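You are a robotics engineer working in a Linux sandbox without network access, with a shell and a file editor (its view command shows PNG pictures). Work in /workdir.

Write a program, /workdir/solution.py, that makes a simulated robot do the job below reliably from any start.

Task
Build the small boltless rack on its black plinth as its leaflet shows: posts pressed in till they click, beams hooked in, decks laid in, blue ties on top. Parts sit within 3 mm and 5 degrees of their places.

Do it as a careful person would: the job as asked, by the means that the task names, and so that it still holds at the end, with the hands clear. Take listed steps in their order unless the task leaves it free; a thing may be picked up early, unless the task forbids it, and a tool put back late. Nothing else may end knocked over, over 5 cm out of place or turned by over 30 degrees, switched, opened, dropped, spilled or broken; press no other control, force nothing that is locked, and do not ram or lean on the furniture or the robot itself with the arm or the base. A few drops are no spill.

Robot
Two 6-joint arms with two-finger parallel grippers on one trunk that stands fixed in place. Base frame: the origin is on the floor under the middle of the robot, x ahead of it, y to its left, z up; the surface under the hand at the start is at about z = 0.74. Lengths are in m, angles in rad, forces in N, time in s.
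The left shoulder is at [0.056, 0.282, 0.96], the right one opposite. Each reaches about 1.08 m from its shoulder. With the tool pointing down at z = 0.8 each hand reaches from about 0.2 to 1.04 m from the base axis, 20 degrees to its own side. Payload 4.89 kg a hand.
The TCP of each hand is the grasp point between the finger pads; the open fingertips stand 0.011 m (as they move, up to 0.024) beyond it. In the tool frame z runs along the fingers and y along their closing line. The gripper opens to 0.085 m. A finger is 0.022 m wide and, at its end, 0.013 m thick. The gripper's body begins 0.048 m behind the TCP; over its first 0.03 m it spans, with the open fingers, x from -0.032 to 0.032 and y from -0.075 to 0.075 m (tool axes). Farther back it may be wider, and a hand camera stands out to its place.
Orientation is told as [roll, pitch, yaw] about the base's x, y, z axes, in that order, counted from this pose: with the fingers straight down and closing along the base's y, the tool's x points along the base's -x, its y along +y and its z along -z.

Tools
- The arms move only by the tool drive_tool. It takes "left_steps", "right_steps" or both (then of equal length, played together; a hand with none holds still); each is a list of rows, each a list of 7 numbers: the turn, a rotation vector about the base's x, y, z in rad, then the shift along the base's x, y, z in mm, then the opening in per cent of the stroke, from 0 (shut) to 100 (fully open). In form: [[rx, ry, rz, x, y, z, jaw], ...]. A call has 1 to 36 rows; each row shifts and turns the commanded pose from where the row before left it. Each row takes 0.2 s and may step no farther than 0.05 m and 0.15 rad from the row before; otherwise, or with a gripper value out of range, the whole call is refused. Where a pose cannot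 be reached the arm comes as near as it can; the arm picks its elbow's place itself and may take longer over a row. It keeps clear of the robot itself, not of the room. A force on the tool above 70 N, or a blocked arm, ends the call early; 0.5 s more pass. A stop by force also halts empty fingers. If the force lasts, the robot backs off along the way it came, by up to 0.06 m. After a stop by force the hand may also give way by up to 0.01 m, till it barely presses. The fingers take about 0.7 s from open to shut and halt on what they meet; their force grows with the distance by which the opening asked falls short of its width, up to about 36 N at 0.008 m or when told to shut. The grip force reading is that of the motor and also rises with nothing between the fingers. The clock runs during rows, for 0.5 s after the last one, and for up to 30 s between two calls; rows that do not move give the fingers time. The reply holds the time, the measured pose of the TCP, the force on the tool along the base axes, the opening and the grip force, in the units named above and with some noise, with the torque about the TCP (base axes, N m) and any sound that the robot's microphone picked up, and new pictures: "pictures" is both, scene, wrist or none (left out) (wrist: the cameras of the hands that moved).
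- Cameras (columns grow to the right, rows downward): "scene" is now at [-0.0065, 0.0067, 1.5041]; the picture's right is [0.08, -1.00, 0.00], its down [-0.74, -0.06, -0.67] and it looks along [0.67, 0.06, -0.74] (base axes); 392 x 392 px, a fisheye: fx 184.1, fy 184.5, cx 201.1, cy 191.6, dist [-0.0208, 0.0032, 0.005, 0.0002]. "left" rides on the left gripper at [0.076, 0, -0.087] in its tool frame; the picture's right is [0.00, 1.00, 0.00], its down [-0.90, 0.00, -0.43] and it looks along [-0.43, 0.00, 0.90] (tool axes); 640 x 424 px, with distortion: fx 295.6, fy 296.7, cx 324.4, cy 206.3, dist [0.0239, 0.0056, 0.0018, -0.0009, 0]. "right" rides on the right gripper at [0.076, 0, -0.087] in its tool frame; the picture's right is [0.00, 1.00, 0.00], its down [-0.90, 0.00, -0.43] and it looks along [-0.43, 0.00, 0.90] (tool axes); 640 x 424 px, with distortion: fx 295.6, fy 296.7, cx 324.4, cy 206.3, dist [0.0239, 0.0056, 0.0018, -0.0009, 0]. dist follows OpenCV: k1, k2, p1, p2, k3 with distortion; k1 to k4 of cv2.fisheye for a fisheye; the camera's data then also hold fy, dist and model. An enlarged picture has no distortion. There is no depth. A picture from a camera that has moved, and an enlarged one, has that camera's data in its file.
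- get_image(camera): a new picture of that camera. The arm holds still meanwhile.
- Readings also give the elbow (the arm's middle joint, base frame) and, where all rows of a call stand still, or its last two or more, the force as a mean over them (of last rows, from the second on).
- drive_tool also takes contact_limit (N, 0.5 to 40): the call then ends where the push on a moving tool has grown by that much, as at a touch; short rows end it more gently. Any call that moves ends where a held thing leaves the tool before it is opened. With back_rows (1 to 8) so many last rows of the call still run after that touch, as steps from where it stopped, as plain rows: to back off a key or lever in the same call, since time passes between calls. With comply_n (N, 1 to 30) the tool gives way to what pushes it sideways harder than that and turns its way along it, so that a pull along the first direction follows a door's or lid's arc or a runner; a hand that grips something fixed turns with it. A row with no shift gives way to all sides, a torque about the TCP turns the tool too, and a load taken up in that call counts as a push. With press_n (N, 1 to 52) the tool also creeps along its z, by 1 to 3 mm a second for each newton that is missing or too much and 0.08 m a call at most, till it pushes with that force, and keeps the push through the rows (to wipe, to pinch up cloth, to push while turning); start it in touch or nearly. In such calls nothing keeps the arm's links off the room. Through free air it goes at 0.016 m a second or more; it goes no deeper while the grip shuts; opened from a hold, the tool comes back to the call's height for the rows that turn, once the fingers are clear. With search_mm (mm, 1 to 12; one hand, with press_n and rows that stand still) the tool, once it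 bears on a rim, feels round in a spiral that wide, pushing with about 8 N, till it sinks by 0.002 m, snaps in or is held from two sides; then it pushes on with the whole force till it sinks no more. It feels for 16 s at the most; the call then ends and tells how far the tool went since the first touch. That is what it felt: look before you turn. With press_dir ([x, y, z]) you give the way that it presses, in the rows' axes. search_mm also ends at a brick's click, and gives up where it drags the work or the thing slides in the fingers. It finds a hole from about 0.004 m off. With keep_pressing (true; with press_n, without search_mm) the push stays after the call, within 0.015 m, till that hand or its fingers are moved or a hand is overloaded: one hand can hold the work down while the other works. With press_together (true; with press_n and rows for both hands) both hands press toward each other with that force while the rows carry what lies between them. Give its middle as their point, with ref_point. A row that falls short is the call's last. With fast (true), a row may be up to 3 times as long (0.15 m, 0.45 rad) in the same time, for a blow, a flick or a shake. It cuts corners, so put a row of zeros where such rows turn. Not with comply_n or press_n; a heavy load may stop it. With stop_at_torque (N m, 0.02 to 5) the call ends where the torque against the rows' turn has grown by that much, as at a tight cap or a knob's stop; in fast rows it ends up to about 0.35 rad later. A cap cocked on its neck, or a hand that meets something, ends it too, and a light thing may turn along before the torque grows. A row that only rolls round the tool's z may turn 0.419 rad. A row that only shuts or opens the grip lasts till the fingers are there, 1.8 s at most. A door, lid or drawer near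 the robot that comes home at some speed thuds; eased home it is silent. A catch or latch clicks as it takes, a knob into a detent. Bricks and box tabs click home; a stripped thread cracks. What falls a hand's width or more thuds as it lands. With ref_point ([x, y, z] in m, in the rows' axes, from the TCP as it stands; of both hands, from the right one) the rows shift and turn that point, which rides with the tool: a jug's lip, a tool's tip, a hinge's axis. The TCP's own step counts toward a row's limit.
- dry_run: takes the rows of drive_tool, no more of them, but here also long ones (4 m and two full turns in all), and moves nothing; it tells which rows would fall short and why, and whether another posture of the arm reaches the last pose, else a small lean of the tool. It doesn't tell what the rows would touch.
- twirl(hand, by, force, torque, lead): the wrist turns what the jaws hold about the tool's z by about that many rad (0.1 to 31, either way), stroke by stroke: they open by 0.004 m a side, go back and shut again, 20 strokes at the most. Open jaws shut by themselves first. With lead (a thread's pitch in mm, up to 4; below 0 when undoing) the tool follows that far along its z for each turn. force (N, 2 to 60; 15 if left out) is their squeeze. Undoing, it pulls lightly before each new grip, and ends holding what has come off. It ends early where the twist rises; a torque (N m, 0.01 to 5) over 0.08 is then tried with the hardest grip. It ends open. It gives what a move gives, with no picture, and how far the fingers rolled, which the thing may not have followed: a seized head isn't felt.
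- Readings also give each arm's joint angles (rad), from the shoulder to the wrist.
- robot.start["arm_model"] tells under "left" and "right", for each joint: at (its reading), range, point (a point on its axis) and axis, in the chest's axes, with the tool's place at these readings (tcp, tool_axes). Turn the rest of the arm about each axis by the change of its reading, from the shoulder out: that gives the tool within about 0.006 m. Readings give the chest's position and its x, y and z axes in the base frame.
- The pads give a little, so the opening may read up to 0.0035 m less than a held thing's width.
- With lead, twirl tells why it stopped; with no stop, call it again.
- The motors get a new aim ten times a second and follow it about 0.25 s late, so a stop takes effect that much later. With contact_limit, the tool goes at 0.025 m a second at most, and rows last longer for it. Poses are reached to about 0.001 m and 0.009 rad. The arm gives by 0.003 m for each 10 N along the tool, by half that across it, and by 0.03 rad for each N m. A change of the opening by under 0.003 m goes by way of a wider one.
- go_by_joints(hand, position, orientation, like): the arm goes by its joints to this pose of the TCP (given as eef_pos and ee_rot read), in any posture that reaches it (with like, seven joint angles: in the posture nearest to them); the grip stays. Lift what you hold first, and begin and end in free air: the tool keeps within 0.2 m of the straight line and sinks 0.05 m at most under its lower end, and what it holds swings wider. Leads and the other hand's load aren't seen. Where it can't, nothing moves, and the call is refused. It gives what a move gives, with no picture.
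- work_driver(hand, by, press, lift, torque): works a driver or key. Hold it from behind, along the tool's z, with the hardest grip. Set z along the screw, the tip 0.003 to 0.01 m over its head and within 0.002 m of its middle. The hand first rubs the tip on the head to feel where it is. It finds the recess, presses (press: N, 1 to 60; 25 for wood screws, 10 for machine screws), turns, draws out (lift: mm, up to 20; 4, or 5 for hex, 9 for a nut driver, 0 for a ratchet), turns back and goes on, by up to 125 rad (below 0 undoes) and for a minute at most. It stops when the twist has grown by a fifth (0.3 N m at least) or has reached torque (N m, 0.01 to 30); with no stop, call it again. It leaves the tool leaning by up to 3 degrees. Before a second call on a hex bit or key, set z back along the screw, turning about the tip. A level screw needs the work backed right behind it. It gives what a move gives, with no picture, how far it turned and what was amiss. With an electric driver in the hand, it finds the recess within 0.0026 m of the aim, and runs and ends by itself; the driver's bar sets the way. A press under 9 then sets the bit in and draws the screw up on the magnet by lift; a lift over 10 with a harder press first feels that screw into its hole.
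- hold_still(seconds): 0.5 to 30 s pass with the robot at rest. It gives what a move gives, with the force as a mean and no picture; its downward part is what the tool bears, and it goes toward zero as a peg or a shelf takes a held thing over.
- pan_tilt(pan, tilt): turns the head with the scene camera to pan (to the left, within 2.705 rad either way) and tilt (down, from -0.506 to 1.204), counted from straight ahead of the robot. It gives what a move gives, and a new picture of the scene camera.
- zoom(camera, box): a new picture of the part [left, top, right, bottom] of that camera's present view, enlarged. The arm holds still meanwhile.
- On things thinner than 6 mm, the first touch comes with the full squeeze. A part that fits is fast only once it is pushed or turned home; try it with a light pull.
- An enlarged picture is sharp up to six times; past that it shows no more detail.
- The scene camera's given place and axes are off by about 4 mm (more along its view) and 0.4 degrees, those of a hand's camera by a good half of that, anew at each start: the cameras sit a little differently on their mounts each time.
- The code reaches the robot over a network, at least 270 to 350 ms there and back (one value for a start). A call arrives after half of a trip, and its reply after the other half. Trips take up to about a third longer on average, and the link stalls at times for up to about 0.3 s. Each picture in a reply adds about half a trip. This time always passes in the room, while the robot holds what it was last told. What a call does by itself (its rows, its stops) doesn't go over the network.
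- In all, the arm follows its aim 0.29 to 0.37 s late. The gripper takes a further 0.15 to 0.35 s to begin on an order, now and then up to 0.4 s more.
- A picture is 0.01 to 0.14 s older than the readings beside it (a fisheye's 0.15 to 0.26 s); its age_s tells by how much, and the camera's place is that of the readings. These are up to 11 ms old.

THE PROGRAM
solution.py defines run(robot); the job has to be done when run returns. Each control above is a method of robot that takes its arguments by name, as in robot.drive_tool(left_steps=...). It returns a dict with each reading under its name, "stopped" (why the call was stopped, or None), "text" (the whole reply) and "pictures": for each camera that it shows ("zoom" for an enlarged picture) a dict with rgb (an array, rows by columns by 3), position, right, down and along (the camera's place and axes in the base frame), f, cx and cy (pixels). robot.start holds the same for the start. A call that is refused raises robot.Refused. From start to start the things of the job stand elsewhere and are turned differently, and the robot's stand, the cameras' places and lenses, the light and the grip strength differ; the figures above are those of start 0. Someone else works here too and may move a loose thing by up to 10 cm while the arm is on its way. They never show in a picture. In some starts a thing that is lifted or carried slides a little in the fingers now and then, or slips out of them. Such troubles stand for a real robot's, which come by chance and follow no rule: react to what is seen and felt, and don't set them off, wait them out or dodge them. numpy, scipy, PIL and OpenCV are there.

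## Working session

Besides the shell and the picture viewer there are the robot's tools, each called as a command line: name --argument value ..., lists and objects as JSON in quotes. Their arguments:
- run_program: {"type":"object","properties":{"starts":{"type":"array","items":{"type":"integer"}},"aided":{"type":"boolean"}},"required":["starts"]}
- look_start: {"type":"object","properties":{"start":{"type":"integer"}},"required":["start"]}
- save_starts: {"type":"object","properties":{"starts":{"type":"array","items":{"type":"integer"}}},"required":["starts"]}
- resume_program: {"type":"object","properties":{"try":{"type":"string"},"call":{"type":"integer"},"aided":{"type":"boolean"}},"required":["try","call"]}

Start 0 reads:
time_s: 0.0
left_eef_pos: [0.6362, 0.2709, 1.0262]
left_ee_rot: [0.0, 0.0, 0.0]
left_contact_force: [0.6, 0.1, -0.6]
left_torque: [0.02, -0.01, 0.03]
left_grip_width: 0.0853
left_grasp_force: 0.0
left_joint angles: [0.026, 0.243, 0.0, 1.599, 1.841, 1.571, 0.024]
left_elbow: [0.161, 0.414, 1.3714]
right_eef_pos: [0.6823, -0.4063, 1.0625]
right_ee_rot: [-0.002, 0.0, 0.0]
right_contact_force: [-0.2, -0.2, -0.4]
right_torque: [-0.02, -0.02, 0.0]
right_grip_width: 0.0849
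right_grasp_force: 0.0
right_joint angles: [-0.194, 0.29, 0.0, 1.443, 1.733, 1.573, -0.194]
right_elbow: [0.1808, -0.4385, 1.3673]
chest position: [-0.0001, -0.0002, 0.9599]
chest axes: [[1.0, -0.0004, 0.0], [0.0004, 1.0, 0.0], [0.0, 0.0, 1.0]]
head pan, tilt: [0.084, 0.834]
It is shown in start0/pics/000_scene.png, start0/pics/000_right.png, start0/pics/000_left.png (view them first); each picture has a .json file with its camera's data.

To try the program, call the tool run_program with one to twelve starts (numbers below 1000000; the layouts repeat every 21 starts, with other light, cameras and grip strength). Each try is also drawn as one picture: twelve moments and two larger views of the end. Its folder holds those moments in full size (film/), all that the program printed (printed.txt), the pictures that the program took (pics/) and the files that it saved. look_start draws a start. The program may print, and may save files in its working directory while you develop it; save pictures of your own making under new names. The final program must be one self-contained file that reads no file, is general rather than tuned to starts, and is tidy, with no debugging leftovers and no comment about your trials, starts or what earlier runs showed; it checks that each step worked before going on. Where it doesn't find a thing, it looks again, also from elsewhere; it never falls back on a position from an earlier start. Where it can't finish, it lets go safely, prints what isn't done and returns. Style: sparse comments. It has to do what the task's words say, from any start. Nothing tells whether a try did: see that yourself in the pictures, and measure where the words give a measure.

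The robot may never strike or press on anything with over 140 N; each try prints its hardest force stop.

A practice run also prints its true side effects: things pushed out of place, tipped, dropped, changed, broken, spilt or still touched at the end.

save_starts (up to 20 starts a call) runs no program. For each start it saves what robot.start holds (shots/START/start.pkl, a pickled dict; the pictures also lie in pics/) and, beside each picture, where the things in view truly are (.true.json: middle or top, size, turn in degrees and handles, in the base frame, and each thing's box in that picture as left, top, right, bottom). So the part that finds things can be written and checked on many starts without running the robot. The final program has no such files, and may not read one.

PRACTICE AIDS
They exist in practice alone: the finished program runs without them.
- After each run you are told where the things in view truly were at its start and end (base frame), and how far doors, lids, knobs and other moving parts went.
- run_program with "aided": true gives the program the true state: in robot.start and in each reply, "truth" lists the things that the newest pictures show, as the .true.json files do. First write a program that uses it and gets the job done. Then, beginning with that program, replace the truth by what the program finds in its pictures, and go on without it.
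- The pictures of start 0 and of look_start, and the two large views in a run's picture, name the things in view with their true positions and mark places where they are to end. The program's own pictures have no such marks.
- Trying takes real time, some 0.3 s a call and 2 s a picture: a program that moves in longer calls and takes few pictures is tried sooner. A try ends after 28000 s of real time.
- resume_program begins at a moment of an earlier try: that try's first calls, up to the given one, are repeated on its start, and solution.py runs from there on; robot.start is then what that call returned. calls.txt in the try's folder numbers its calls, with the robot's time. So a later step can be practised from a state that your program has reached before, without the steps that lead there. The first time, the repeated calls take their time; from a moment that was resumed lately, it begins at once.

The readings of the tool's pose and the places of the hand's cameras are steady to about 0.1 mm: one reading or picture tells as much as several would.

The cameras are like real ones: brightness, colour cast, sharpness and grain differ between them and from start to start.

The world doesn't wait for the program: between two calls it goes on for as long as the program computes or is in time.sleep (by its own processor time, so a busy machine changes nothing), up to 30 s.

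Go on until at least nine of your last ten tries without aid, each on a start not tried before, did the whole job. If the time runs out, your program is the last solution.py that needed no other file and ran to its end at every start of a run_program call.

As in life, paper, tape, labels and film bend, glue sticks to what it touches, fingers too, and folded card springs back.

```bash
cd /workdir; ls -laR . | head -60; nproc; free -g; python3 -c "import cv2, scipy, numpy; print(cv2.__version__, scipy.__version__, numpy.__version__)"
```

```text
.:
total 16
drwxr-xr-x  4 agent agent 4096 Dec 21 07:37 .
drwxr-xr-x 22 root  root  4096 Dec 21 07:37 ..
drwxr-xr-x  2 agent agent 4096 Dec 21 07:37 pics
drwxr-xr-x  3 agent agent 4096 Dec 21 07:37 start0

./pics:
total 8
drwxr-xr-x 2 agent agent 4096 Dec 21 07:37 .
drwxr-xr-x 4 agent agent 4096 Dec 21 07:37 ..

./start0:
total 12
drwxr-xr-x 3 agent agent 4096 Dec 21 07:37 .
drwxr-xr-x 4 agent agent 4096 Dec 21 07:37 ..
drwxr-xr-x 2 agent agent 4096 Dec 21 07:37 pics

./start0/pics:
total 824
drwxr-xr-x 2 agent agent   4096 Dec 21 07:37 .
drwxr-xr-x 3 agent agent   4096 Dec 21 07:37 ..
-rw-r--r-- 1 agent agent    273 Jan  1  1970 000_left.json
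-rw-r--r-- 1 agent agent 314354 Jan  1  1970 000_left.png
-rw-r--r-- 1 agent agent    275 Jan  1  1970 000_right.json
-rw-r--r-- 1 agent agent 305285 Jan  1  1970 000_right.png
-rw-r--r-- 1 agent agent    273 Jan  1  1970 000_scene.json
-rw-r--r-- 1 agent agent 198001 Jan  1  1970 000_scene.png
2
               total        used        free      shared  buff/cache   available
Mem:               3           0           3           0           0           3
Swap:              0           0           0
4.12.0 1.16.1 2.3.5
```

View /workdir/start0/pics/000_scene.png

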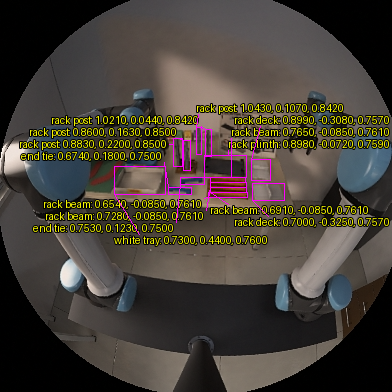

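View /workdir/start0/pics/000_right.png

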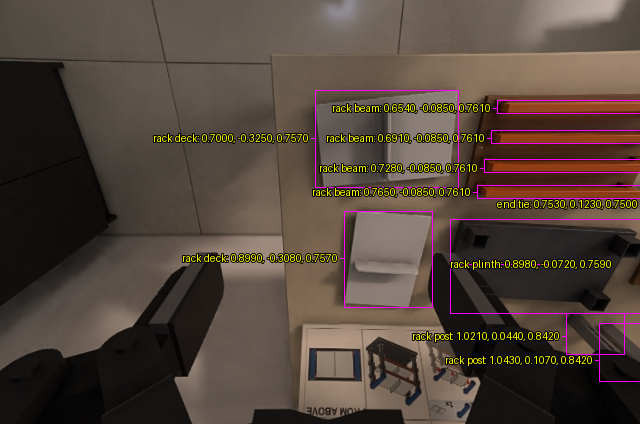

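View /workdir/start0/pics/000_left.png

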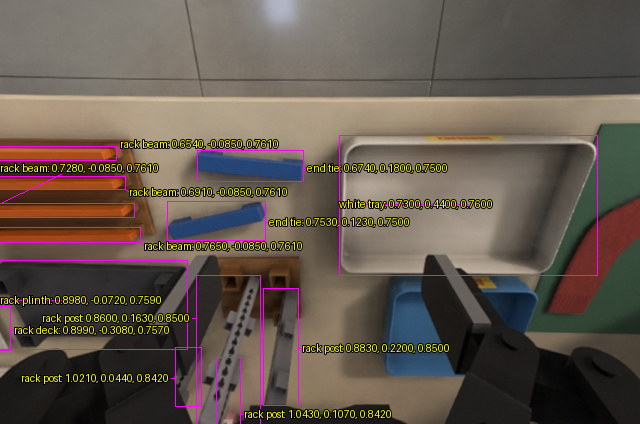

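save_starts --starts '[0,1,2,3,4,5,6,7,8,9,10,11,12,13,14,15,16,17,18,19]'

```text
shots/0: start.pkl, pics/000_scene.true.json, pics/000_right.true.json, pics/000_left.true.json
shots/1: start.pkl, pics/000_scene.true.json, pics/000_right.true.json, pics/000_left.true.json
shots/2: start.pkl, pics/000_scene.true.json, pics/000_right.true.json, pics/000_left.true.json
shots/3: start.pkl, pics/000_scene.true.json, pics/000_right.true.json, pics/000_left.true.json
shots/4: start.pkl, pics/000_scene.true.json, pics/000_right.true.json, pics/000_left.true.json
shots/5: start.pkl, pics/000_scene.true.json, pics/000_right.true.json, pics/000_left.true.json
shots/6: start.pkl, pics/000_scene.true.json, pics/000_right.true.json, pics/000_left.true.json
shots/7: start.pkl, pics/000_scene.true.json, pics/000_right.true.json, pics/000_left.true.json
shots/8: start.pkl, pics/000_scene.true.json, pics/000_right.true.json, pics/000_left.true.json
shots/9: start.pkl, pics/000_scene.true.json, pics/000_right.true.json, pics/000_left.true.json
shots/10: start.pkl, pics/000_scene.true.json, pics/000_right.true.json, pics/000_left.true.json
shots/11: start.pkl, pics/000_scene.true.json, pics/000_right.true.json, pics/000_left.true.json
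shots/12: start.pkl, pics/000_scene.true.json, pics/000_right.true.json, pics/000_left.true.json
shots/13: start.pkl, pics/000_scene.true.json, pics/000_right.true.json, pics/000_left.true.json
shots/14: start.pkl, pics/000_scene.true.json, pics/000_right.true.json, pics/000_left.true.json
shots/15: start.pkl, pics/000_scene.true.json, pics/000_right.true.json, pics/000_left.true.json
shots/16: start.pkl, pics/000_scene.true.json, pics/000_right.true.json, pics/000_left.true.json
shots/17: start.pkl, pics/000_scene.true.json, pics/000_right.true.json, pics/000_left.true.json
shots/18: start.pkl, pics/000_scene.true.json, pics/000_right.true.json, pics/000_left.true.json
shots/19: start.pkl, pics/000_scene.true.json, pics/000_right.true.json, pics/000_left.true.json
```

```bash
cd /workdir; cat start0/pics/*.json; ls -R shots | head -40
```

```text
{"position": [0.5608, 0.2701, 1.113], "right": [0.0005, 1.0, -0.0018], "down": [0.9023, 0.0004, 0.4312], "along": [0.4312, -0.0019, -0.9023], "f": 295.6, "cx": 324.4, "cy": 206.3, "fy": 296.7, "dist": [0.0239, 0.0056, 0.0018, -0.0009, 0], "model": "radial", "age_s": 0.021}{"position": [0.6057, -0.4062, 1.1502], "right": [0.0005, 1.0, -0.0025], "down": [0.9022, 0.0006, 0.4313], "along": [0.4313, -0.0025, -0.9022], "f": 295.6, "cx": 324.4, "cy": 206.3, "fy": 296.7, "dist": [0.0239, 0.0056, 0.0018, -0.0009, 0], "model": "radial", "age_s": 0.017}{"position": [-0.0065, 0.0067, 1.5041], "right": [0.0836, -0.9965, 0.0], "down": [-0.7388, -0.062, -0.6711], "along": [0.6687, 0.0561, -0.7414], "f": 184.1, "cx": 201.1, "cy": 191.6, "fy": 184.5, "dist": [-0.0208, 0.0032, 0.005, 0.0002], "model": "fisheye", "age_s": 0.187}shots:
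0
1
10
11
12
13
14
15
16
17
18
19
2
3
4
5
6
7
8
9

shots/0:
pics
start.pkl

shots/0/pics:
000_left.json
000_left.png
000_left.true.json
000_right.json
000_right.png
000_right.true.json
000_scene.json
000_scene.png
000_scene.true.json

shots/1:
pics
start.pkl
```

```bash
cd /workdir; cat shots/0/pics/000_scene.true.json; echo; python3 -c "
import pickle
s=pickle.load(open('shots/0/start.pkl','rb'))
for k,v in s.items():
    if k=='pictures':
        for c,p in v.items(): print(c,{a:(b if a!='rgb' else b.shape) for a,b in p.items()})
    else: print(k,':',v)
"
```

```text
{"time_s": 0.0, "things": [{"name": "rack plinth", "centre": [0.898, -0.072, 0.759], "size": [0.26, 0.14, 0.038], "yaw": -93.0, "tilt": 0, "foot_top_z": [0.74, 0.778], "box": [204, 155, 246, 177]}, {"name": "rack beam", "centre": [0.654, -0.085, 0.761], "size": [0.203, 0.01, 0.027], "yaw": -90.0, "tilt": 0, "foot_top_z": [0.748, 0.775], "box": [208, 192, 247, 197]}, {"name": "rack beam", "centre": [0.691, -0.085, 0.761], "size": [0.203, 0.01, 0.027], "yaw": -90.0, "tilt": 0, "foot_top_z": [0.748, 0.775], "box": [210, 187, 246, 192]}, {"name": "rack deck", "centre": [0.7, -0.325, 0.757], "size": [0.18, 0.114, 0.035], "yaw": -84.0, "tilt": 0, "foot_top_z": [0.74, 0.775], "box": [252, 183, 284, 200]}, {"name": "rack beam", "centre": [0.728, -0.085, 0.761], "size": [0.203, 0.01, 0.027], "yaw": -90.0, "tilt": 0, "foot_top_z": [0.748, 0.775], "box": [210, 182, 246, 187]}, {"name": "rack beam", "centre": [0.765, -0.085, 0.761], "size": [0.203, 0.01, 0.027], "yaw": -90.0, "tilt": 0, "foot_top_z": [0.748, 0.775], "box": [210, 177, 245, 182]}, {"name": "rack deck", "centre": [0.899, -0.308, 0.757], "size": [0.18, 0.114, 0.035], "yaw": -4.0, "tilt": 0, "foot_top_z": [0.74, 0.775], "box": [251, 159, 270, 180]}, {"name":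 "end tie", "centre": [0.674, 0.18, 0.75], "size": [0.022, 0.13, 0.021], "yaw": -6.0, "tilt": 0, "foot_top_z": [0.74, 0.761], "box": [168, 187, 191, 194]}, {"name": "end tie", "centre": [0.753, 0.123, 0.75], "size": [0.022, 0.13, 0.021], "yaw": 13.0, "tilt": 0, "foot_top_z": [0.74, 0.761], "box": [180, 177, 204, 184]}, {"name": "rack post", "centre": [1.021, 0.044, 0.842], "size": [0.035, 0.02, 0.205], "yaw": -97.0, "tilt": 0, "foot_top_z": [0.74, 0.945], "box": [205, 129, 211, 156]}, {"name": "rack post", "centre": [0.86, 0.163, 0.85], "size": [0.035, 0.02, 0.205], "yaw": -116.0, "tilt": 0, "foot_top_z": [0.748, 0.953], "box": [183, 140, 190, 170]}, {"name": "rack post", "centre": [1.043, 0.107, 0.842], "size": [0.035, 0.02, 0.205], "yaw": -161.0, "tilt": 0, "foot_top_z": [0.74, 0.945], "box": [196, 127, 201, 154]}, {"name": "rack post", "centre": [0.883, 0.22, 0.85], "size": [0.035, 0.02, 0.205], "yaw": -25.0, "tilt": 0, "foot_top_z": [0.748, 0.953], "box": [173, 138, 182, 166]}, {"name": "white tray", "centre": [0.73, 0.44, 0.76], "size": [0.29, 0.185, 0.04], "yaw": -90.0, "tilt": 0, "foot_top_z": [0.74, 0.78], "box": [114, 166, 165, 194]}]}
stopped : None
text : time_s: 0.0
left_eef_pos: [0.6362, 0.2709, 1.0262]
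left_ee_rot: [0.0, 0.0, 0.0]
left_contact_force: [0.6, 0.1, -0.6]
left_torque: [0.02, -0.01, 0.03]
left_grip_width: 0.0853
left_grasp_force: 0.0
left_joint angles: [0.026, 0.243, 0.0, 1.599, 1.841, 1.571, 0.024]
left_elbow: [0.161, 0.414, 1.3714]
right_eef_pos: [0.6823, -0.4063, 1.0625]
right_ee_rot: [-0.002, 0.0, 0.0]
right_contact_force: [-0.2, -0.2, -0.4]
right_torque: [-0.02, -0.02, 0.0]
right_grip_width: 0.0849
right_grasp_force: 0.0
right_joint angles: [-0.194, 0.29, 0.0, 1.443, 1.733, 1.573, -0.194]
right_elbow: [0.1808, -0.4385, 1.3673]
chest position: [-0.0001, -0.0002, 0.9599]
chest axes: [[1.0, -0.0004, 0.0], [0.0004, 1.0, 0.0], [0.0, 0.0, 1.0]]
head pan, tilt: [0.084, 0.834]
time_s : 0.0
left_eef_pos : [0.6362, 0.2709, 1.0262]
left_ee_rot : [0.0, 0.0, 0.0]
left_contact_force : [0.6, 0.1, -0.6]
left_torque : [0.02, -0.01, 0.03]
left_grip_width : 0.0853
left_grasp_force : 0.0
left_joint angles : [0.026, 0.243, 0.0, 1.599, 1.841, 1.571, 0.024]
left_elbow : [0.161, 0.414, 1.3714]
right_eef_pos : [0.6823, -0.4063, 1.0625]
right_ee_rot : [-0.002, 0.0, 0.0]
right_contact_force : [-0.2, -0.2, -0.4]
right_torque : [-0.02, -0.02, 0.0]
right_grip_width : 0.0849
right_grasp_force : 0.0
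right_joint angles : [-0.194, 0.29, 0.0, 1.443, 1.733, 1.573, -0.194]
right_elbow : [0.1808, -0.4385, 1.3673]
chest position : [-0.0001, -0.0002, 0.9599]
chest axes : [[1.0, -0.0004, 0.0], [0.0004, 1.0, 0.0], [0.0, 0.0, 1.0]]
head pan, tilt : [0.084, 0.834]
scene {'position': array([-0.0065,  0.0067,  1.5041]), 'right': array([ 0.0836, -0.9965,  0.    ]), 'down': array([-0.7388, -0.062 , -0.6711]), 'along': array([ 0.6687,  0.0561, -0.7414]), 'f': 184.1, 'cx': 201.1, 'cy': 191.6, 'fy': 184.5, 'dist': array([-0.0208,  0.0032,  0.005 ,  0.0002]), 'model': 'fisheye', 'age_s': 0.187, 'rgb': (392, 392, 3)}
right {'position': array([ 0.6057, -0.4062,  1.1502]), 'right': array([ 5.0e-04,  1.0e+00, -2.5e-03]), 'down': array([9.022e-01, 6.000e-04, 4.313e-01]), 'along': array([ 0.4313, -0.0025, -0.9022]), 'f': 295.6, 'cx': 324.4, 'cy': 206.3, 'fy': 296.7, 'dist': array([ 0.0239,  0.0056,  0.0018, -0.0009,  0.    ]), 'model': 'radial', 'age_s': 0.017, 'rgb': (424, 640, 3)}
left {'position': array([0.5608, 0.2701, 1.113 ]), 'right': array([ 5.0e-04,  1.0e+00, -1.8e-03]), 'down': array([9.023e-01, 4.000e-04, 4.312e-01]), 'along': array([ 0.4312, -0.0019, -0.9023]), 'f': 295.6, 'cx': 324.4, 'cy': 206.3, 'fy': 296.7, 'dist': array([ 0.0239,  0.0056,  0.0018, -0.0009,  0.    ]), 'model': 'radial', 'age_s': 0.021, 'rgb': (424, 640, 3)}
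arm_model : {'left': {'at': [0.02548, 0.2419, 0.0, 1.59872, 1.84062, 1.5708, 0.02496], 'range': [[-2.96706, 2.96706], [-1.65806, 1.95477], [0.0, 0.0], [0.03491, 2.86234], [-1.15192, 4.76475], [-2.96706, 2.96706], [-3.05433, 3.05433]], 'point': [[0.06, 0.42, 0.0], [0.0565, 0.282, 0.0], [0.0565, 0.282, 0.0], [0.1616, 0.4104, 0.4126], [0.5393, 0.4008, 0.3081], [0.5361, 0.2738, 0.3081], [0.636, 0.2713, 0.2081]], 'axis': [[0.0, 0.0, -1.0], [0.0255, 0.9997, 0.0], [0.0, 0.0, 0.0], [0.0255, 0.9997, 0.0], [-0.0255, -0.9997, 0.0], [0.9997, -0.0255, 0.0001], [-0.0001, 0.0001, 1.0]], 'slides': [False, False, False, False, False, False, False], 'tcp': [0.636, 0.2712, 0.0661], 'tool_axes': [[-1.0, 0.0005, -0.0001], [0.0005, 1.0, -0.0001], [0.0001, -0.0001, -1.0]]}, 'right': {'at': [-0.19443, 0.2892, 0.0, 1.44286, 1.73224, 1.57184, -0.19426], 'range': [[-2.96706, 2.96706], [-1.65806, 1.95477], [0.0, 0.0], [0.03491, 2.86234], [-1.15192, 4.76475], [-2.96706, 2.96706], [-3.05433, 3.05433]], 'point': [[0.06, -0.42, 0.0], [0.0867, -0.2846, 0.0], [0.0867, -0.2846, 0.0], [0.1803, -0.4365, 0.4074], [0.5599, -0.5113, 0.3444], [0.5844, -0.3867, 0.3444], [0.6825, -0.4061, 0.2444]], 'axis': [[0.0, 0.0, 1.0], [0.1932, 0.9812, 0.0], [0.0, 0.0, 0.0], [0.1932, 0.9812, 0.0], [-0.1932, -0.9812, 0.0], [-0.9812, 0.1932, -0.0002], [0.0, -0.001, -1.0]], 'slides': [False, False, False, False, False, False, False], 'tcp': [0.6825, -0.4062, 0.1024], 'tool_axes': [[-1.0, 0.0002, 0.0], [0.0002, 1.0, -0.001], [0.0, -0.001, -1.0]]}}
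```

look_start --start 1

```text
time_s: 0.0
left_eef_pos: [0.5513, 0.1008, 1.1199]
left_ee_rot: [0.0, 0.0, 0.0]
left_contact_force: [-0.5, -0.3, -0.4]
left_torque: [-0.05, 0.0, 0.02]
left_grip_width: 0.0849
left_grasp_force: 0.0
left_joint angles: [0.346, 0.185, 0.0, 1.426, 1.611, 1.571, 0.344]
left_elbow: [0.1324, 0.3897, 1.3758]
right_eef_pos: [0.6395, -0.3787, 1.0166]
right_ee_rot: [-0.002, 0.0, 0.0]
right_contact_force: [1.2, 1.1, 0.4]
right_torque: [0.0, 0.02, 0.02]
right_grip_width: 0.085
right_grasp_force: 0.1
right_joint angles: [-0.161, 0.216, 0.0, 1.656, 1.873, 1.573, -0.161]
right_elbow: [0.1505, -0.4257, 1.3706]
chest position: [-0.0001, 0.0, 0.9599]
chest axes: [[1.0, -0.0004, 0.0], [0.0004, 1.0, 0.0], [0.0, 0.0, 1.0]]
head pan, tilt: [-0.449, 0.456]
pictures: runs/002_start1/pics/000_scene.png, runs/002_start1/pics/000_right.png, runs/002_start1/pics/000_left.png
```

```bash
cd /workdir; mkdir -p dev; cat > dev/mont.py <<'E'
import sys, cv2, numpy as np
def mont(files, cols, out, w=None):
    ims=[cv2.imread(f) if isinstance(f,str) else f for f in files]
    if w: ims=[cv2.resize(i,(w,int(i.shape[0]*w/i.shape[1])),interpolation=cv2.INTER_AREA if w<i.shape[1] else cv2.INTER_CUBIC) for i in ims]
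    H=max(i.shape[0] for i in ims); W=max(i.shape[1] for i in ims)
    rows=(len(ims)+cols-1)//cols
    o=np.zeros((rows*H,cols*W,3),np.uint8)
    for k,i in enumerate(ims):
        o[(k//cols)*H:(k//cols)*H+i.shape[0],(k%cols)*W:(k%cols)*W+i.shape[1]]=i
    cv2.imwrite(out,o)
if __name__=='__main__':
    mont(sys.argv[4:],int(sys.argv[2]),sys.argv[1],int(sys.argv[3]) or None)
E
python3 - <<'E'
import json,pickle
for s in range(20):
    th={}
    for c in ['scene','left','right']:
        for t in json.load(open(f'shots/{s}/pics/000_{c}.true.json'))['things']:
            th[(t['name'],tuple(t['centre']))]=t
    st=pickle.load(open(f'shots/{s}/start.pkl','rb'))
    print('---',s,st['left_eef_pos'],st['right_eef_pos'],st['head pan, tilt'])
    if s<6:
      for k in sorted(th):
        t=th[k]; print('  ',t['name'],t['centre'],t['size'],t['yaw'],t['tilt'],t['foot_top_z'])
E
python3 dev/mont.py dev/m.png 5 0 $(for i in $(seq 0 19); do echo shots/$i/pics/000_scene.png; done)
```

```text
--- 0 [0.6362, 0.2709, 1.0262] [0.6823, -0.4063, 1.0625] [0.084, 0.834]
   end tie [0.674, 0.18, 0.75] [0.022, 0.13, 0.021] -6.0 0 [0.74, 0.761]
   end tie [0.753, 0.123, 0.75] [0.022, 0.13, 0.021] 13.0 0 [0.74, 0.761]
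   rack beam [0.654, -0.085, 0.761] [0.203, 0.01, 0.027] -90.0 0 [0.748, 0.775]
   rack beam [0.691, -0.085, 0.761] [0.203, 0.01, 0.027] -90.0 0 [0.748, 0.775]
   rack beam [0.728, -0.085, 0.761] [0.203, 0.01, 0.027] -90.0 0 [0.748, 0.775]
   rack beam [0.765, -0.085, 0.761] [0.203, 0.01, 0.027] -90.0 0 [0.748, 0.775]
   rack deck [0.7, -0.325, 0.757] [0.18, 0.114, 0.035] -84.0 0 [0.74, 0.775]
   rack deck [0.899, -0.308, 0.757] [0.18, 0.114, 0.035] -4.0 0 [0.74, 0.775]
   rack plinth [0.898, -0.072, 0.759] [0.26, 0.14, 0.038] -93.0 0 [0.74, 0.778]
   rack post [0.86, 0.163, 0.85] [0.035, 0.02, 0.205] -116.0 0 [0.748, 0.953]
   rack post [0.883, 0.22, 0.85] [0.035, 0.02, 0.205] -25.0 0 [0.748, 0.953]
   rack post [1.021, 0.044, 0.842] [0.035, 0.02, 0.205] -97.0 0 [0.74, 0.945]
   rack post [1.043, 0.107, 0.842] [0.035, 0.02, 0.205] -161.0 0 [0.74, 0.945]
   white tray [0.73, 0.44, 0.76] [0.29, 0.185, 0.04] -90.0 0 [0.74, 0.78]
--- 1 [0.5513, 0.1008, 1.1199] [0.6395, -0.3787, 1.0166] [-0.449, 0.456]
   end tie [0.682, 0.083, 0.75] [0.022, 0.13, 0.021] 4.0 0 [0.74, 0.761]
   end tie [0.773, 0.024, 0.75] [0.022, 0.13, 0.021] -13.0 0 [0.74, 0.761]
   rack beam [0.621, -0.285, 0.753] [0.203, 0.01, 0.027] -88.0 0 [0.74, 0.767]
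   rack beam [0.728, -0.185, 0.761] [0.203, 0.01, 0.027] -90.0 0 [0.748, 0.775]
   rack beam [0.753, -0.359, 0.753] [0.203, 0.01, 0.027] -6.0 0 [0.74, 0.767]
   rack beam [0.765, -0.185, 0.761] [0.203, 0.01, 0.027] -90.0 0 [0.748, 0.775]
   rack deck [0.749, -0.475, 0.757] [0.18, 0.114, 0.035] 180.0 0 [0.74, 0.775]
   rack deck [0.933, -0.451, 0.757] [0.18, 0.114, 0.035] -92.0 0 [0.74, 0.775]
   rack plinth [0.916, -0.188, 0.759] [0.26, 0.14, 0.038] -85.0 0 [0.74, 0.778]
   rack post [0.703, -0.042, 0.842] [0.035, 0.02, 0.205] 45.0 0 [0.74, 0.945]
   rack post [0.866, 0.072, 0.85] [0.035, 0.02, 0.205] 41.0 0 [0.748, 0.953]
   rack post [1.036, -0.019, 0.842] [0.035, 0.02, 0.205] -99.0 0 [0.74, 0.945]
   rack post [1.093, 0.083, 0.842] [0.035, 0.02, 0.205] 61.0 0 [0.74, 0.945]
--- 2 [0.5465, 0.1262, 1.1039] [0.6009, -0.5086, 1.0205] [-0.377, 0.787]
   end tie [0.683, 0.004, 0.75] [0.022, 0.13, 0.021] 81.0 0 [0.74, 0.761]
   end tie [0.717, 0.148, 0.75] [0.022, 0.13, 0.021] -85.0 0 [0.74, 0.761]
   rack beam [0.654, -0.185, 0.761] [0.203, 0.01, 0.027] -90.0 0 [0.748, 0.775]
   rack beam [0.691, -0.185, 0.761] [0.203, 0.01, 0.027] -90.0 0 [0.748, 0.775]
   rack beam [0.728, -0.185, 0.761] [0.203, 0.01, 0.027] -90.0 0 [0.748, 0.775]
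   rack beam [0.765, -0.185, 0.761] [0.203, 0.01, 0.027] -90.0 0 [0.748, 0.775]
   rack deck [0.708, -0.435, 0.757] [0.18, 0.114, 0.035] -168.0 0 [0.74, 0.775]
   rack deck [0.881, -0.431, 0.757] [0.18, 0.114, 0.035] -91.0 0 [0.74, 0.775]
   rack plinth [0.894, -0.173, 0.759] [0.26, 0.14, 0.038] -77.0 0 [0.74, 0.778]
   rack post [0.663, 0.092, 0.842] [0.035, 0.02, 0.205] -148.0 0 [0.74, 0.945]
   rack post [0.767, 0.086, 0.842] [0.035, 0.02, 0.205] 38.0 0 [0.74, 0.945]
   rack post [0.876, 0.071, 0.85] [0.035, 0.02, 0.205] 149.0 0 [0.748, 0.953]
   rack post [0.991, 0.146, 0.842] [0.035, 0.02, 0.205] 129.0 0 [0.74, 0.945]
--- 3 [0.6686, 0.3699, 1.0773] [0.6143, -0.2191, 1.119] [-0.311, 0.529]
   counter rack leaflet [0.863, -0.283, 0.873] [0.42, 0.193, 0.265] -137.0 0 [0.74, 1.005]
   end tie [0.765, 0.306, 0.75] [0.022, 0.13, 0.021] 89.0 0 [0.74, 0.761]
   end tie [0.834, 0.243, 0.75] [0.022, 0.13, 0.021] 127.0 0 [0.74, 0.761]
   rack beam [0.586, 0.2, 0.753] [0.203, 0.01, 0.027] 41.0 0 [0.74, 0.767]
   rack beam [0.641, 0.158, 0.761] [0.203, 0.01, 0.027] -135.0 0 [0.748, 0.775]
   rack beam [0.667, 0.132, 0.761] [0.203, 0.01, 0.027] -135.0 0 [0.748, 0.775]
   rack beam [0.693, 0.106, 0.761] [0.203, 0.01, 0.027] -135.0 0 [0.748, 0.775]
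   rack deck [0.467, -0.029, 0.757] [0.18, 0.114, 0.035] 133.0 0 [0.74, 0.775]
   rack deck [0.607, -0.233, 0.757] [0.18, 0.114, 0.035] -53.0 0 [0.74, 0.775]
   rack plinth [0.764, 0.016, 0.759] [0.26, 0.14, 0.038] -134.0 0 [0.74, 0.778]
   rack post [0.828, 0.095, 0.766] [0.035, 0.02, 0.205] -60.0 90 [0.756, 0.776]
   rack post [0.851, 0.372, 0.842] [0.035, 0.02, 0.205] -153.0 0 [0.74, 0.945]
   rack post [0.906, -0.04, 0.842] [0.035, 0.02, 0.205] 112.0 0 [0.74, 0.945]
   rack post [1.103, 0.169, 0.843] [0.035, 0.02, 0.205] 145.0 0 [0.74, 0.945]
--- 4 [0.5467, 0.1238, 1.0439] [0.5646, -0.4553, 1.0382] [-0.133, 0.754]
   end tie [0.67, 0.115, 0.75] [0.022, 0.13, 0.021] 3.0 0 [0.74, 0.761]
   end tie [0.74, 0.115, 0.75] [0.022, 0.13, 0.021] -2.0 0 [0.74, 0.761]
   rack beam [0.597, -0.093, 0.745] [0.203, 0.01, 0.027] 94.0 90 [0.74, 0.75]
   rack beam [0.691, -0.135, 0.761] [0.203, 0.01, 0.027] -90.0 0 [0.748, 0.775]
   rack beam [0.728, -0.135, 0.761] [0.203, 0.01, 0.027] -90.0 0 [0.748, 0.775]
   rack beam [0.996, -0.113, 0.753] [0.203, 0.01, 0.027] -89.0 0 [0.74, 0.767]
   rack deck [0.708, -0.375, 0.757] [0.18, 0.114, 0.035] 53.0 0 [0.74, 0.775]
   rack deck [0.89, -0.39, 0.757] [0.18, 0.114, 0.035] -92.0 0 [0.74, 0.775]
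   rack plinth [0.89, -0.135, 0.759] [0.26, 0.14, 0.038] -90.0 0 [0.74, 0.778]
   rack post [0.625, 0.074, 0.842] [0.035, 0.02, 0.205] -118.0 0 [0.74, 0.945]
   rack post [0.799, 0.057, 0.842] [0.035, 0.02, 0.205] -37.0 0 [0.74, 0.945]
   rack post [0.888, 0.12, 0.85] [0.035, 0.02, 0.205] 108.0 0 [0.748, 0.953]
   rack post [0.901, 0.232, 0.842] [0.035, 0.02, 0.205] -146.0 0 [0.74, 0.945]
   white tray [0.73, 0.39, 0.76] [0.29, 0.185, 0.04] -90.0 0 [0.74, 0.78]
--- 5 [0.5166, 0.2171, 1.0869] [0.6128, -0.2412, 1.0313] [0.342, 0.67]
   counter rack leaflet [0.839, -0.252, 0.873] [0.42, 0.193, 0.265] -129.0 0 [0.74, 1.005]
   end tie [0.812, 0.388, 0.75] [0.022, 0.13, 0.021] 124.0 0 [0.74, 0.761]
   end tie [0.823, 0.318, 0.75] [0.022, 0.13, 0.021] 140.0 0 [0.74, 0.761]
   rack beam [0.595, 0.174, 0.759] [0.203, 0.01, 0.027] 47.0 1 [0.744, 0.775]
   rack beam [0.641, 0.158, 0.761] [0.203, 0.01, 0.027] -135.0 0 [0.748, 0.775]
   rack beam [0.667, 0.132, 0.761] [0.203, 0.01, 0.027] -135.0 0 [0.748, 0.775]
   rack beam [0.693, 0.106, 0.761] [0.203, 0.01, 0.027] -135.0 0 [0.748, 0.775]
   rack deck [0.448, -0.038, 0.757] [0.18, 0.114, 0.035] -131.0 0 [0.74, 0.775]
   rack deck [0.546, -0.148, 0.757] [0.18, 0.114, 0.035] -134.0 0 [0.74, 0.775]
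   rack plinth [0.758, -0.019, 0.759] [0.26, 0.14, 0.038] -139.0 0 [0.74, 0.778]
   rack post [0.888, 0.114, 0.842] [0.035, 0.02, 0.205] -85.0 0 [0.74, 0.945]
   rack post [0.892, 0.311, 0.842] [0.035, 0.02, 0.205] 105.0 0 [0.74, 0.945]
   rack post [0.955, -0.014, 0.842] [0.035, 0.02, 0.205] 123.0 0 [0.74, 0.945]
   rack post [1.044, 0.173, 0.842] [0.035, 0.02, 0.205] -53.0 0 [0.74, 0.945]
--- 6 [0.613, 0.2219, 1.0632] [0.5217, -0.2046, 1.1079] [-0.052, 0.799]
--- 7 [0.5546, 0.0805, 1.0306] [0.5295, -0.304, 1.0368] [-0.082, 0.904]
--- 8 [0.5368, 0.1614, 1.0772] [0.5926, -0.3031, 1.0269] [-0.047, 0.737]
--- 9 [0.5234, 0.2011, 1.0948] [0.6454, -0.3239, 1.0226] [-0.431, 0.581]
--- 10 [0.5247, 0.1972, 1.0685] [0.5798, -0.2966, 1.112] [-0.12, 0.777]
--- 11 [0.6271, 0.2675, 1.0257] [0.6484, -0.393, 1.0631] [-0.216, 0.984]
--- 12 [0.6066, 0.4295, 1.0668] [0.5297, -0.1831, 1.0716] [0.093, 0.845]
--- 13 [0.555, 0.0781, 1.0778] [0.6582, -0.3552, 1.0432] [-0.192, 0.752]
--- 14 [0.5506, 0.105, 1.1018] [0.532, -0.284, 1.122] [-0.159, 0.717]
--- 15 [0.5201, 0.2086, 1.0444] [0.5101, -0.2323, 1.05] [0.002, 0.716]
--- 16 [0.5406, 0.148, 1.1187] [0.5598, -0.3553, 1.0403] [-0.113, 0.777]
--- 17 [0.5934, 0.1762, 1.1127] [0.6078, -0.3265, 1.098] [-0.068, 0.719]
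--- 18 [0.5938, 0.17, 1.11] [0.6162, -0.2481, 1.0476] [-0.278, 0.681]
--- 19 [0.6013, 0.2045, 1.0755] [0.6016, -0.2652, 1.1056] [0.031, 0.808]
```

View /workdir/dev/m.png

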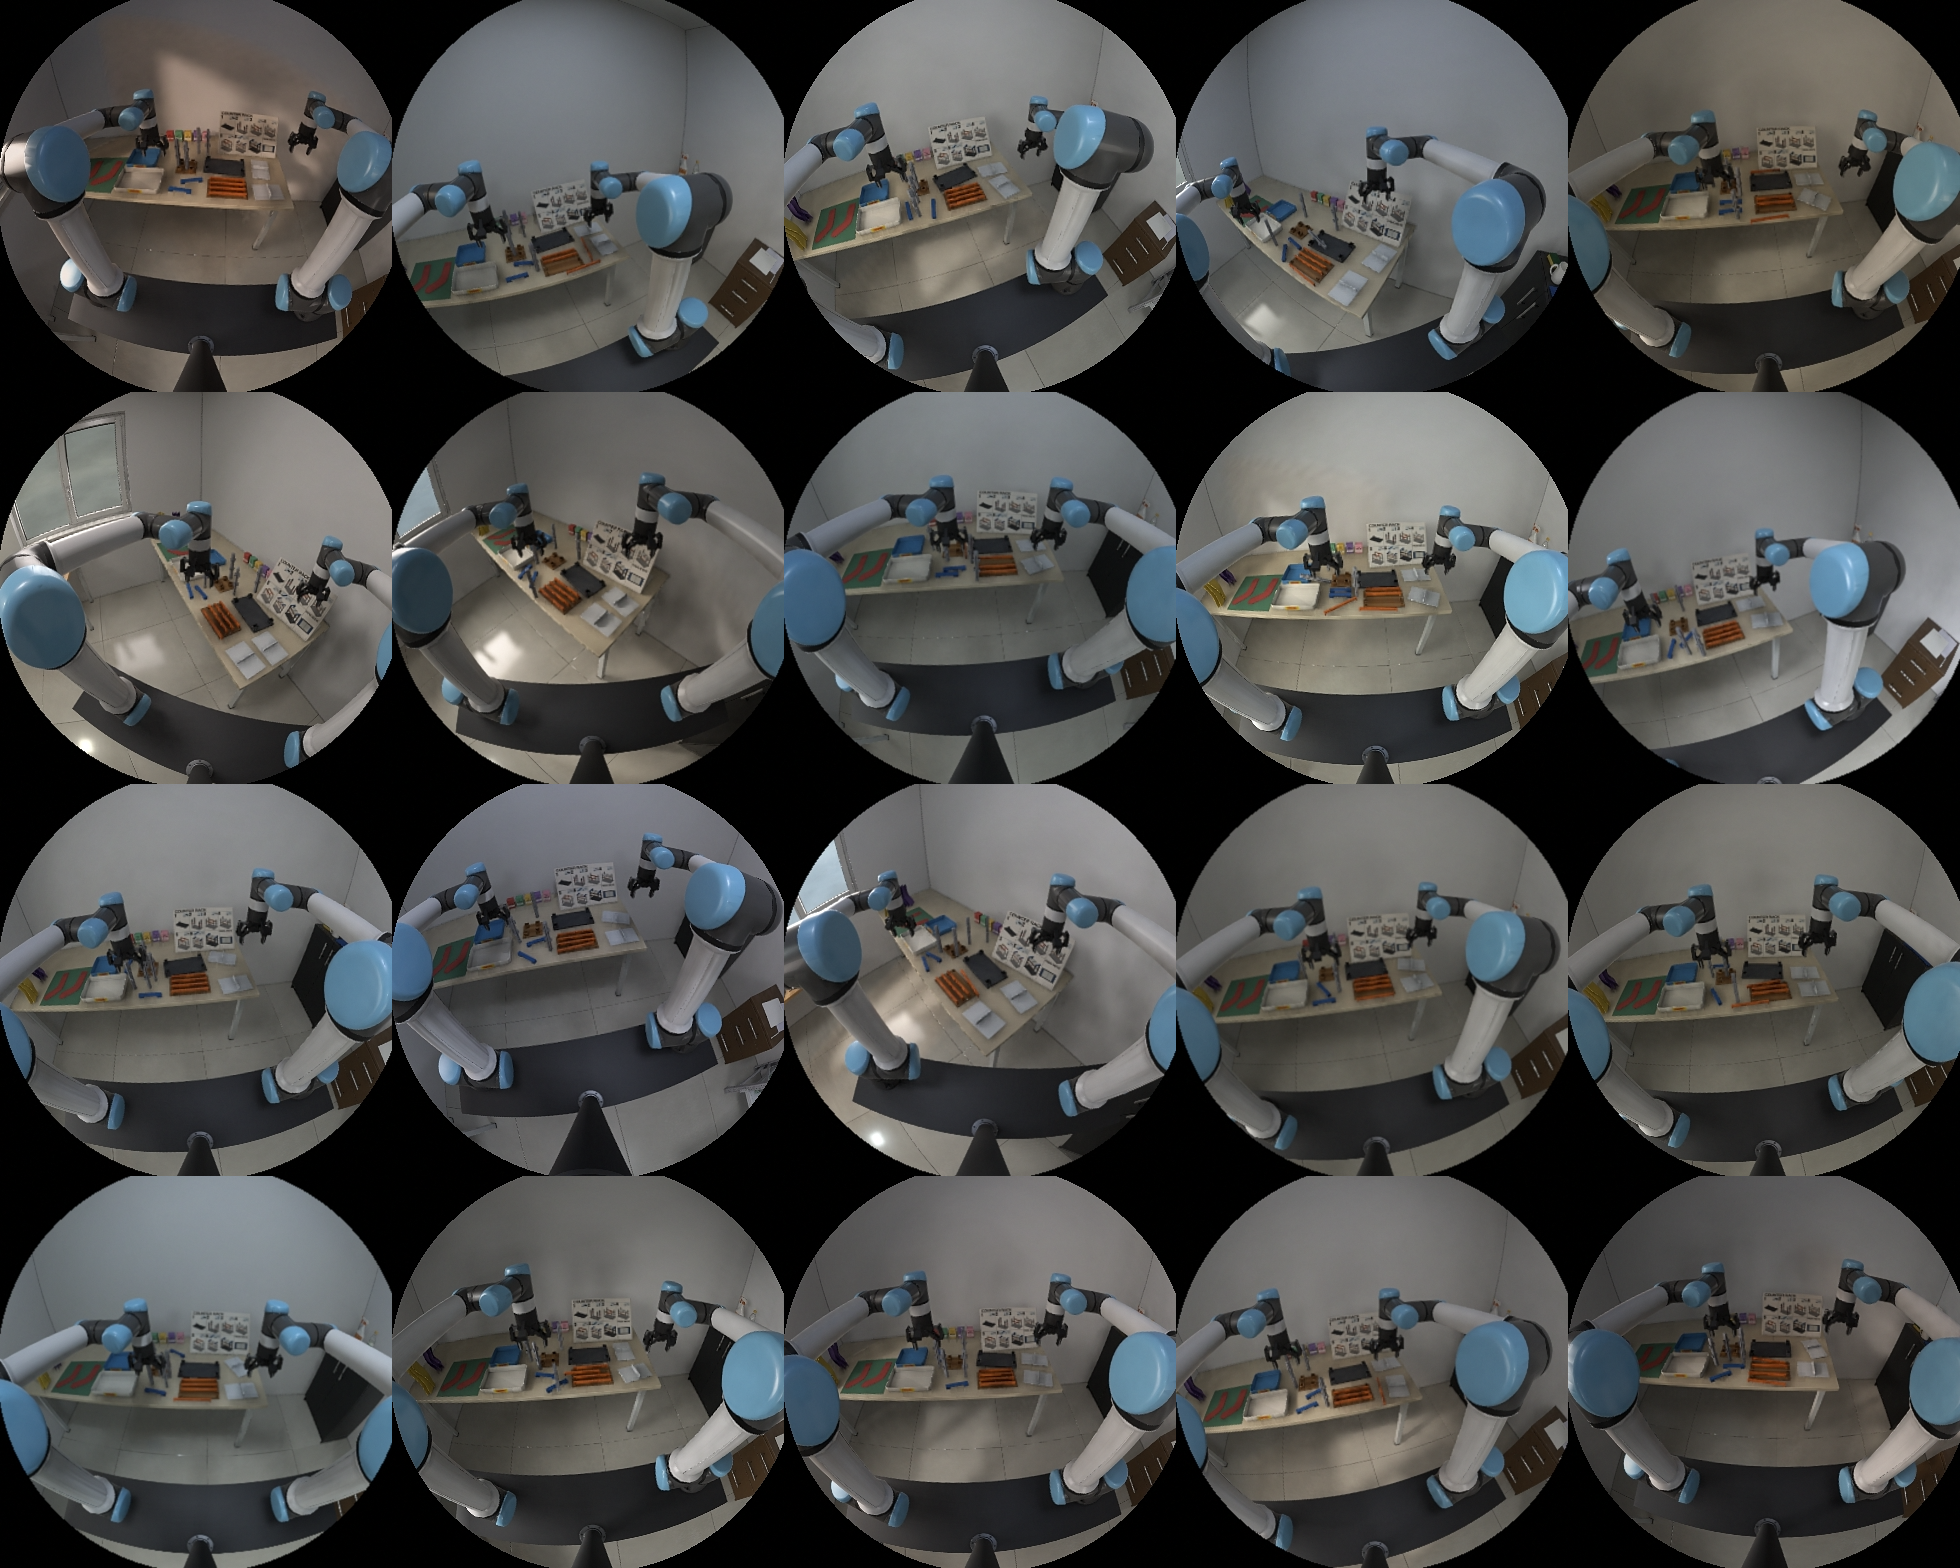

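save_starts --starts '[20,21,22,24]'

```text
shots/20: start.pkl, pics/000_scene.true.json, pics/000_right.true.json, pics/000_left.true.json
shots/21: start.pkl, pics/000_scene.true.json, pics/000_right.true.json, pics/000_left.true.json
shots/22: start.pkl, pics/000_scene.true.json, pics/000_right.true.json, pics/000_left.true.json
shots/24: start.pkl, pics/000_scene.true.json, pics/000_right.true.json, pics/000_left.true.json
```

```bash
cd /workdir; python3 - <<'E'
import json,pickle
for s in list(range(6,23))+[24]:
    th={}
    for c in ['scene','left','right']:
        for t in json.load(open(f'shots/{s}/pics/000_{c}.true.json'))['things']:
            th[(t['name'],tuple(t['centre']))]=t
    print('---',s)
    d={}
    for k in sorted(th):
        t=th[k]; d.setdefault(t['name'].split()[-1],[]).append('%s y%d%s'%(t['centre'],t['yaw'],' T%d'%t['tilt'] if t['tilt'] else ''))
    for k,v in d.items():
        if k in('post','beam','plinth','leaflet') or any('T' in x for x in v): print('  ',k,' | '.join(v))
E
```

```text
--- 6
   leaflet [0.851, -0.207, 0.873] y-131
   beam [0.615, 0.184, 0.761] y-135 | [0.641, 0.158, 0.761] y-135 | [0.667, 0.132, 0.761] y-135 | [0.693, 0.106, 0.761] y-135
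   plinth [0.768, 0.018, 0.759] y-141
   post [0.651, 0.277, 0.842] y-157 | [0.943, 0.318, 0.843] y166 | [0.97, 0.038, 0.842] y-138 | [1.11, 0.209, 0.842] y24
--- 7
   beam [0.654, -0.135, 0.761] y-90 | [0.691, -0.135, 0.761] y-90 | [0.765, -0.135, 0.761] y-90 | [0.895, 0.039, 0.753] y2
   plinth [0.896, -0.121, 0.759] y-89
   post [0.624, -0.021, 0.842] y80 | [0.76, 0.004, 0.842] y-66 | [0.789, 0.148, 0.842] y-122 | [0.905, 0.25, 0.842] y-77
--- 8
   beam [0.623, -0.05, 0.753] y-94 | [0.656, 0.154, 0.753] y-58 | [0.729, -0.085, 0.761] y-90 | [0.766, -0.085, 0.761] y-90
   plinth [0.868, -0.056, 0.759] y-89
   post [0.743, 0.066, 0.842] y81 | [0.861, 0.334, 0.782] y91 T70 | [0.995, 0.272, 0.842] y80 | [1.057, 0.215, 0.75] y102 T90
--- 9
   beam [0.654, -0.085, 0.761] y-90 | [0.691, -0.085, 0.761] y-90 | [0.728, -0.085, 0.761] y-90 | [0.765, -0.085, 0.761] y-90
   plinth [0.9, -0.086, 0.759] y-91
   post [0.614, 0.045, 0.842] y62 | [0.648, 0.122, 0.842] y-34 | [1.017, 0.295, 0.842] y33 | [1.035, 0.123, 0.842] y81
--- 10
   beam [0.654, -0.035, 0.761] y-90 | [0.691, -0.035, 0.761] y-90 | [0.728, -0.035, 0.761] y-90 | [0.765, -0.035, 0.761] y-90
   plinth [0.873, -0.016, 0.759] y-83
   post [0.722, 0.196, 0.842] y128 | [0.723, 0.286, 0.842] y42 | [0.777, 0.163, 0.842] y-64 | [0.894, 0.219, 0.85] y-104
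--- 11
   beam [0.653, -0.073, 0.761] y-85 | [0.691, -0.085, 0.761] y-90 | [0.728, -0.085, 0.761] y-90 | [0.765, -0.085, 0.761] y-90
   plinth [0.911, -0.089, 0.759] y-88
   post [0.684, 0.064, 0.842] y-115 | [0.795, 0.251, 0.843] y124 | [0.879, 0.293, 0.842] y-55 | [1.011, 0.139, 0.842] y39
--- 12
   leaflet [0.794, -0.189, 0.873] y-125
   beam [0.544, 0.255, 0.761] y-135 | [0.57, 0.229, 0.761] y-135 | [0.596, 0.203, 0.761] y-135 | [0.607, 0.142, 0.756] y-145 T1
   plinth [0.727, 0.072, 0.759] y-140
   post [0.825, 0.249, 0.85] y27 | [0.86, 0.367, 0.842] y-10 | [0.956, 0.193, 0.842] y21 | [0.983, 0.075, 0.842] y-174
--- 13
   beam [0.63, -0.134, 0.753] y-90 | [0.691, -0.135, 0.761] y-90 | [0.728, -0.135, 0.761] y-90 | [0.765, -0.135, 0.761] y-90
   plinth [0.871, -0.118, 0.759] y-89
   post [0.722, 0.056, 0.842] y33 | [0.875, 0.268, 0.842] y90 | [0.962, 0.057, 0.842] y-28 | [1.045, 0.056, 0.842] y89
--- 14
   beam [0.629, -0.016, 0.753] y-88 | [0.691, -0.135, 0.761] y-90 | [0.728, -0.135, 0.761] y-90 | [0.763, -0.108, 0.759] y-86 T1
   plinth [0.897, -0.119, 0.759] y-100
   post [0.67, 0.051, 0.842] y3 | [0.89, 0.109, 0.85] y27 | [0.904, 0.206, 0.843] y87 | [1.044, 0.134, 0.842] y14
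--- 15
   beam [0.625, 0.049, 0.753] y90 | [0.692, 0.015, 0.761] y-90 | [0.729, 0.015, 0.761] y-90 | [0.766, 0.015, 0.761] y-90
   plinth [0.873, 0.014, 0.759] y-93
   post [0.736, 0.203, 0.842] y-81 | [0.753, 0.296, 0.842] y-180 | [0.812, 0.194, 0.842] y158 | [0.885, 0.291, 0.85] y72
--- 16
   beam [0.655, -0.085, 0.761] y-90 | [0.692, -0.085, 0.761] y-90 | [0.731, -0.033, 0.759] y-92 T2 | [0.766, -0.085, 0.761] y-90
   plinth [0.89, -0.085, 0.759] y-90
   post [0.704, 0.112, 0.778] y119 T90 | [0.807, 0.219, 0.842] y127 | [0.896, 0.288, 0.842] y141 | [0.986, 0.088, 0.842] y82
--- 17
   beam [0.704, -0.135, 0.761] y-90 | [0.741, -0.135, 0.761] y-90 | [0.778, -0.135, 0.761] y-90 | [0.815, -0.135, 0.761] y-90
   plinth [0.936, -0.156, 0.759] y-98
   post [0.799, 0.046, 0.842] y90 | [0.806, 0.162, 0.842] y144 | [0.903, 0.219, 0.842] y-88 | [1.04, 0.056, 0.842] y-98
--- 18
   beam [0.654, -0.085, 0.761] y-90 | [0.691, -0.085, 0.761] y-90 | [0.696, -0.25, 0.753] y-5 | [0.728, -0.085, 0.761] y-90
   plinth [0.893, -0.1, 0.759] y-88
   post [0.667, 0.059, 0.842] y55 | [0.859, 0.249, 0.843] y-132 | [0.978, 0.285, 0.842] y8 | [1.017, 0.168, 0.842] y-133
--- 19
   beam [0.615, 0.03, 0.753] y-97 | [0.664, 0.028, 0.761] y88 | [0.729, 0.015, 0.761] y-90 | [0.773, 0.026, 0.758] y78 T2
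   plinth [0.89, 0.015, 0.759] y-90
   post [0.749, 0.335, 0.842] y-31 | [0.776, 0.171, 0.842] y-86 | [0.791, 0.259, 0.842] y132 | [0.843, 0.183, 0.842] y-31
--- 20
   beam [0.657, -0.035, 0.759] y87 T2 | [0.691, -0.085, 0.761] y-90 | [0.728, -0.085, 0.761] y-90 | [0.765, -0.085, 0.761] y-90
   plinth [0.882, -0.066, 0.759] y-97
   post [0.712, 0.087, 0.842] y-29 | [0.934, 0.335, 0.842] y142 | [1.0, 0.279, 0.842] y-55 | [1.013, 0.108, 0.842] y157
--- 21
   beam [0.654, -0.085, 0.761] y-90 | [0.691, -0.085, 0.761] y-90 | [0.728, -0.085, 0.761] y-90 | [0.765, -0.085, 0.761] y-90
   plinth [0.898, -0.072, 0.759] y-93
   post [0.86, 0.163, 0.85] y-116 | [0.883, 0.22, 0.85] y-25 | [1.021, 0.044, 0.842] y-97 | [1.043, 0.107, 0.842] y-161
--- 22
   beam [0.621, -0.285, 0.753] y-88 | [0.728, -0.185, 0.761] y-90 | [0.753, -0.358, 0.753] y-6 | [0.765, -0.185, 0.761] y-90
   plinth [0.916, -0.188, 0.759] y-85
   post [0.703, -0.042, 0.842] y45 | [0.866, 0.072, 0.85] y41 | [1.036, -0.019, 0.842] y-99 | [1.093, 0.083, 0.842] y61
--- 24
   leaflet [0.863, -0.283, 0.873] y-137
   beam [0.586, 0.2, 0.753] y41 | [0.641, 0.158, 0.761] y-135 | [0.667, 0.132, 0.761] y-135 | [0.693, 0.106, 0.761] y-135
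   plinth [0.764, 0.016, 0.759] y-134
   post [0.828, 0.095, 0.766] y-60 T90 | [0.851, 0.372, 0.842] y-153 | [0.906, -0.04, 0.842] y112 | [1.103, 0.169, 0.843] y145
```

```bash
cd /workdir; cat > dev/base.py <<'E'
import numpy as np, cv2, pickle, json
from scipy.spatial.transform import Rotation as Rot
R0 = np.diag([-1., 1., -1.])
def rot_of(rpy): return Rot.from_euler('xyz', rpy).as_matrix() @ R0
def rpy_of(R): return Rot.from_matrix(R @ R0.T).as_euler('xyz')
class Bot:
    def __init__(s, robot):
        s.r = robot; s.last = robot.start
        s.jaw = {'left': 100, 'right': 100}
    def pose(s, h):
        return np.array(s.last[h + '_eef_pos']), rot_of(s.last[h + '_ee_rot'])
    def move(s, h, p, R=None, jaw=None, step=0.04, **kw):
        p0, Ra = s.pose(h)
        R = Ra if R is None else R
        if jaw is not None: s.jaw[h] = jaw
        d = np.array(p) - p0; w = Rot.from_matrix(R @ Ra.T).as_rotvec()
        n = int(max(1, np.ceil(np.linalg.norm(d) / step), np.ceil(np.linalg.norm(w) / 0.13)))
        rows = [list(w / n) + list(d / n * 1000) + [s.jaw[h]]] * n
        while rows:
            s.last = s.r.drive_tool(**{h + '_steps': rows[:36]}, **kw); rows = rows[36:]
            if s.last['stopped']: print('stopped', s.last['stopped']); break
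        return s.last
def rpy(r, p, y): return rot_of(np.radians([r, p, y]))
E
cat > dev/e1.py <<'E'
def run(robot):
    b = Bot(robot)
    print(robot.start.get('truth'))
    r = robot.zoom(camera='scene', box=[215,105,285,165]); print(r['text']); print({k:v for k,v in r['pictures']['zoom'].items() if k!='rgb'}, r['pictures']['zoom']['rgb'].shape)
    r = robot.zoom(camera='scene', box=[160,115,290,210])
    b.move('right', [0.85,-0.2,1.05], rpy(0,-35,0))
    r = b.move('right', [0.86,-0.2,1.0], rpy(0,-35,0), pictures='wrist'); print(r['text']); print(r.get('truth'))
    for box in ([130,60,330,200],[310,60,510,200],[130,170,330,310],[310,170,510,310]):
        r = robot.zoom(camera='right', box=box)
    print({k:v for k,v in r['pictures']['zoom'].items() if k!='rgb'}, r['pictures']['zoom']['rgb'].shape)
E
cat dev/base.py dev/e1.py > solution.py
```

```text
(no output)
```

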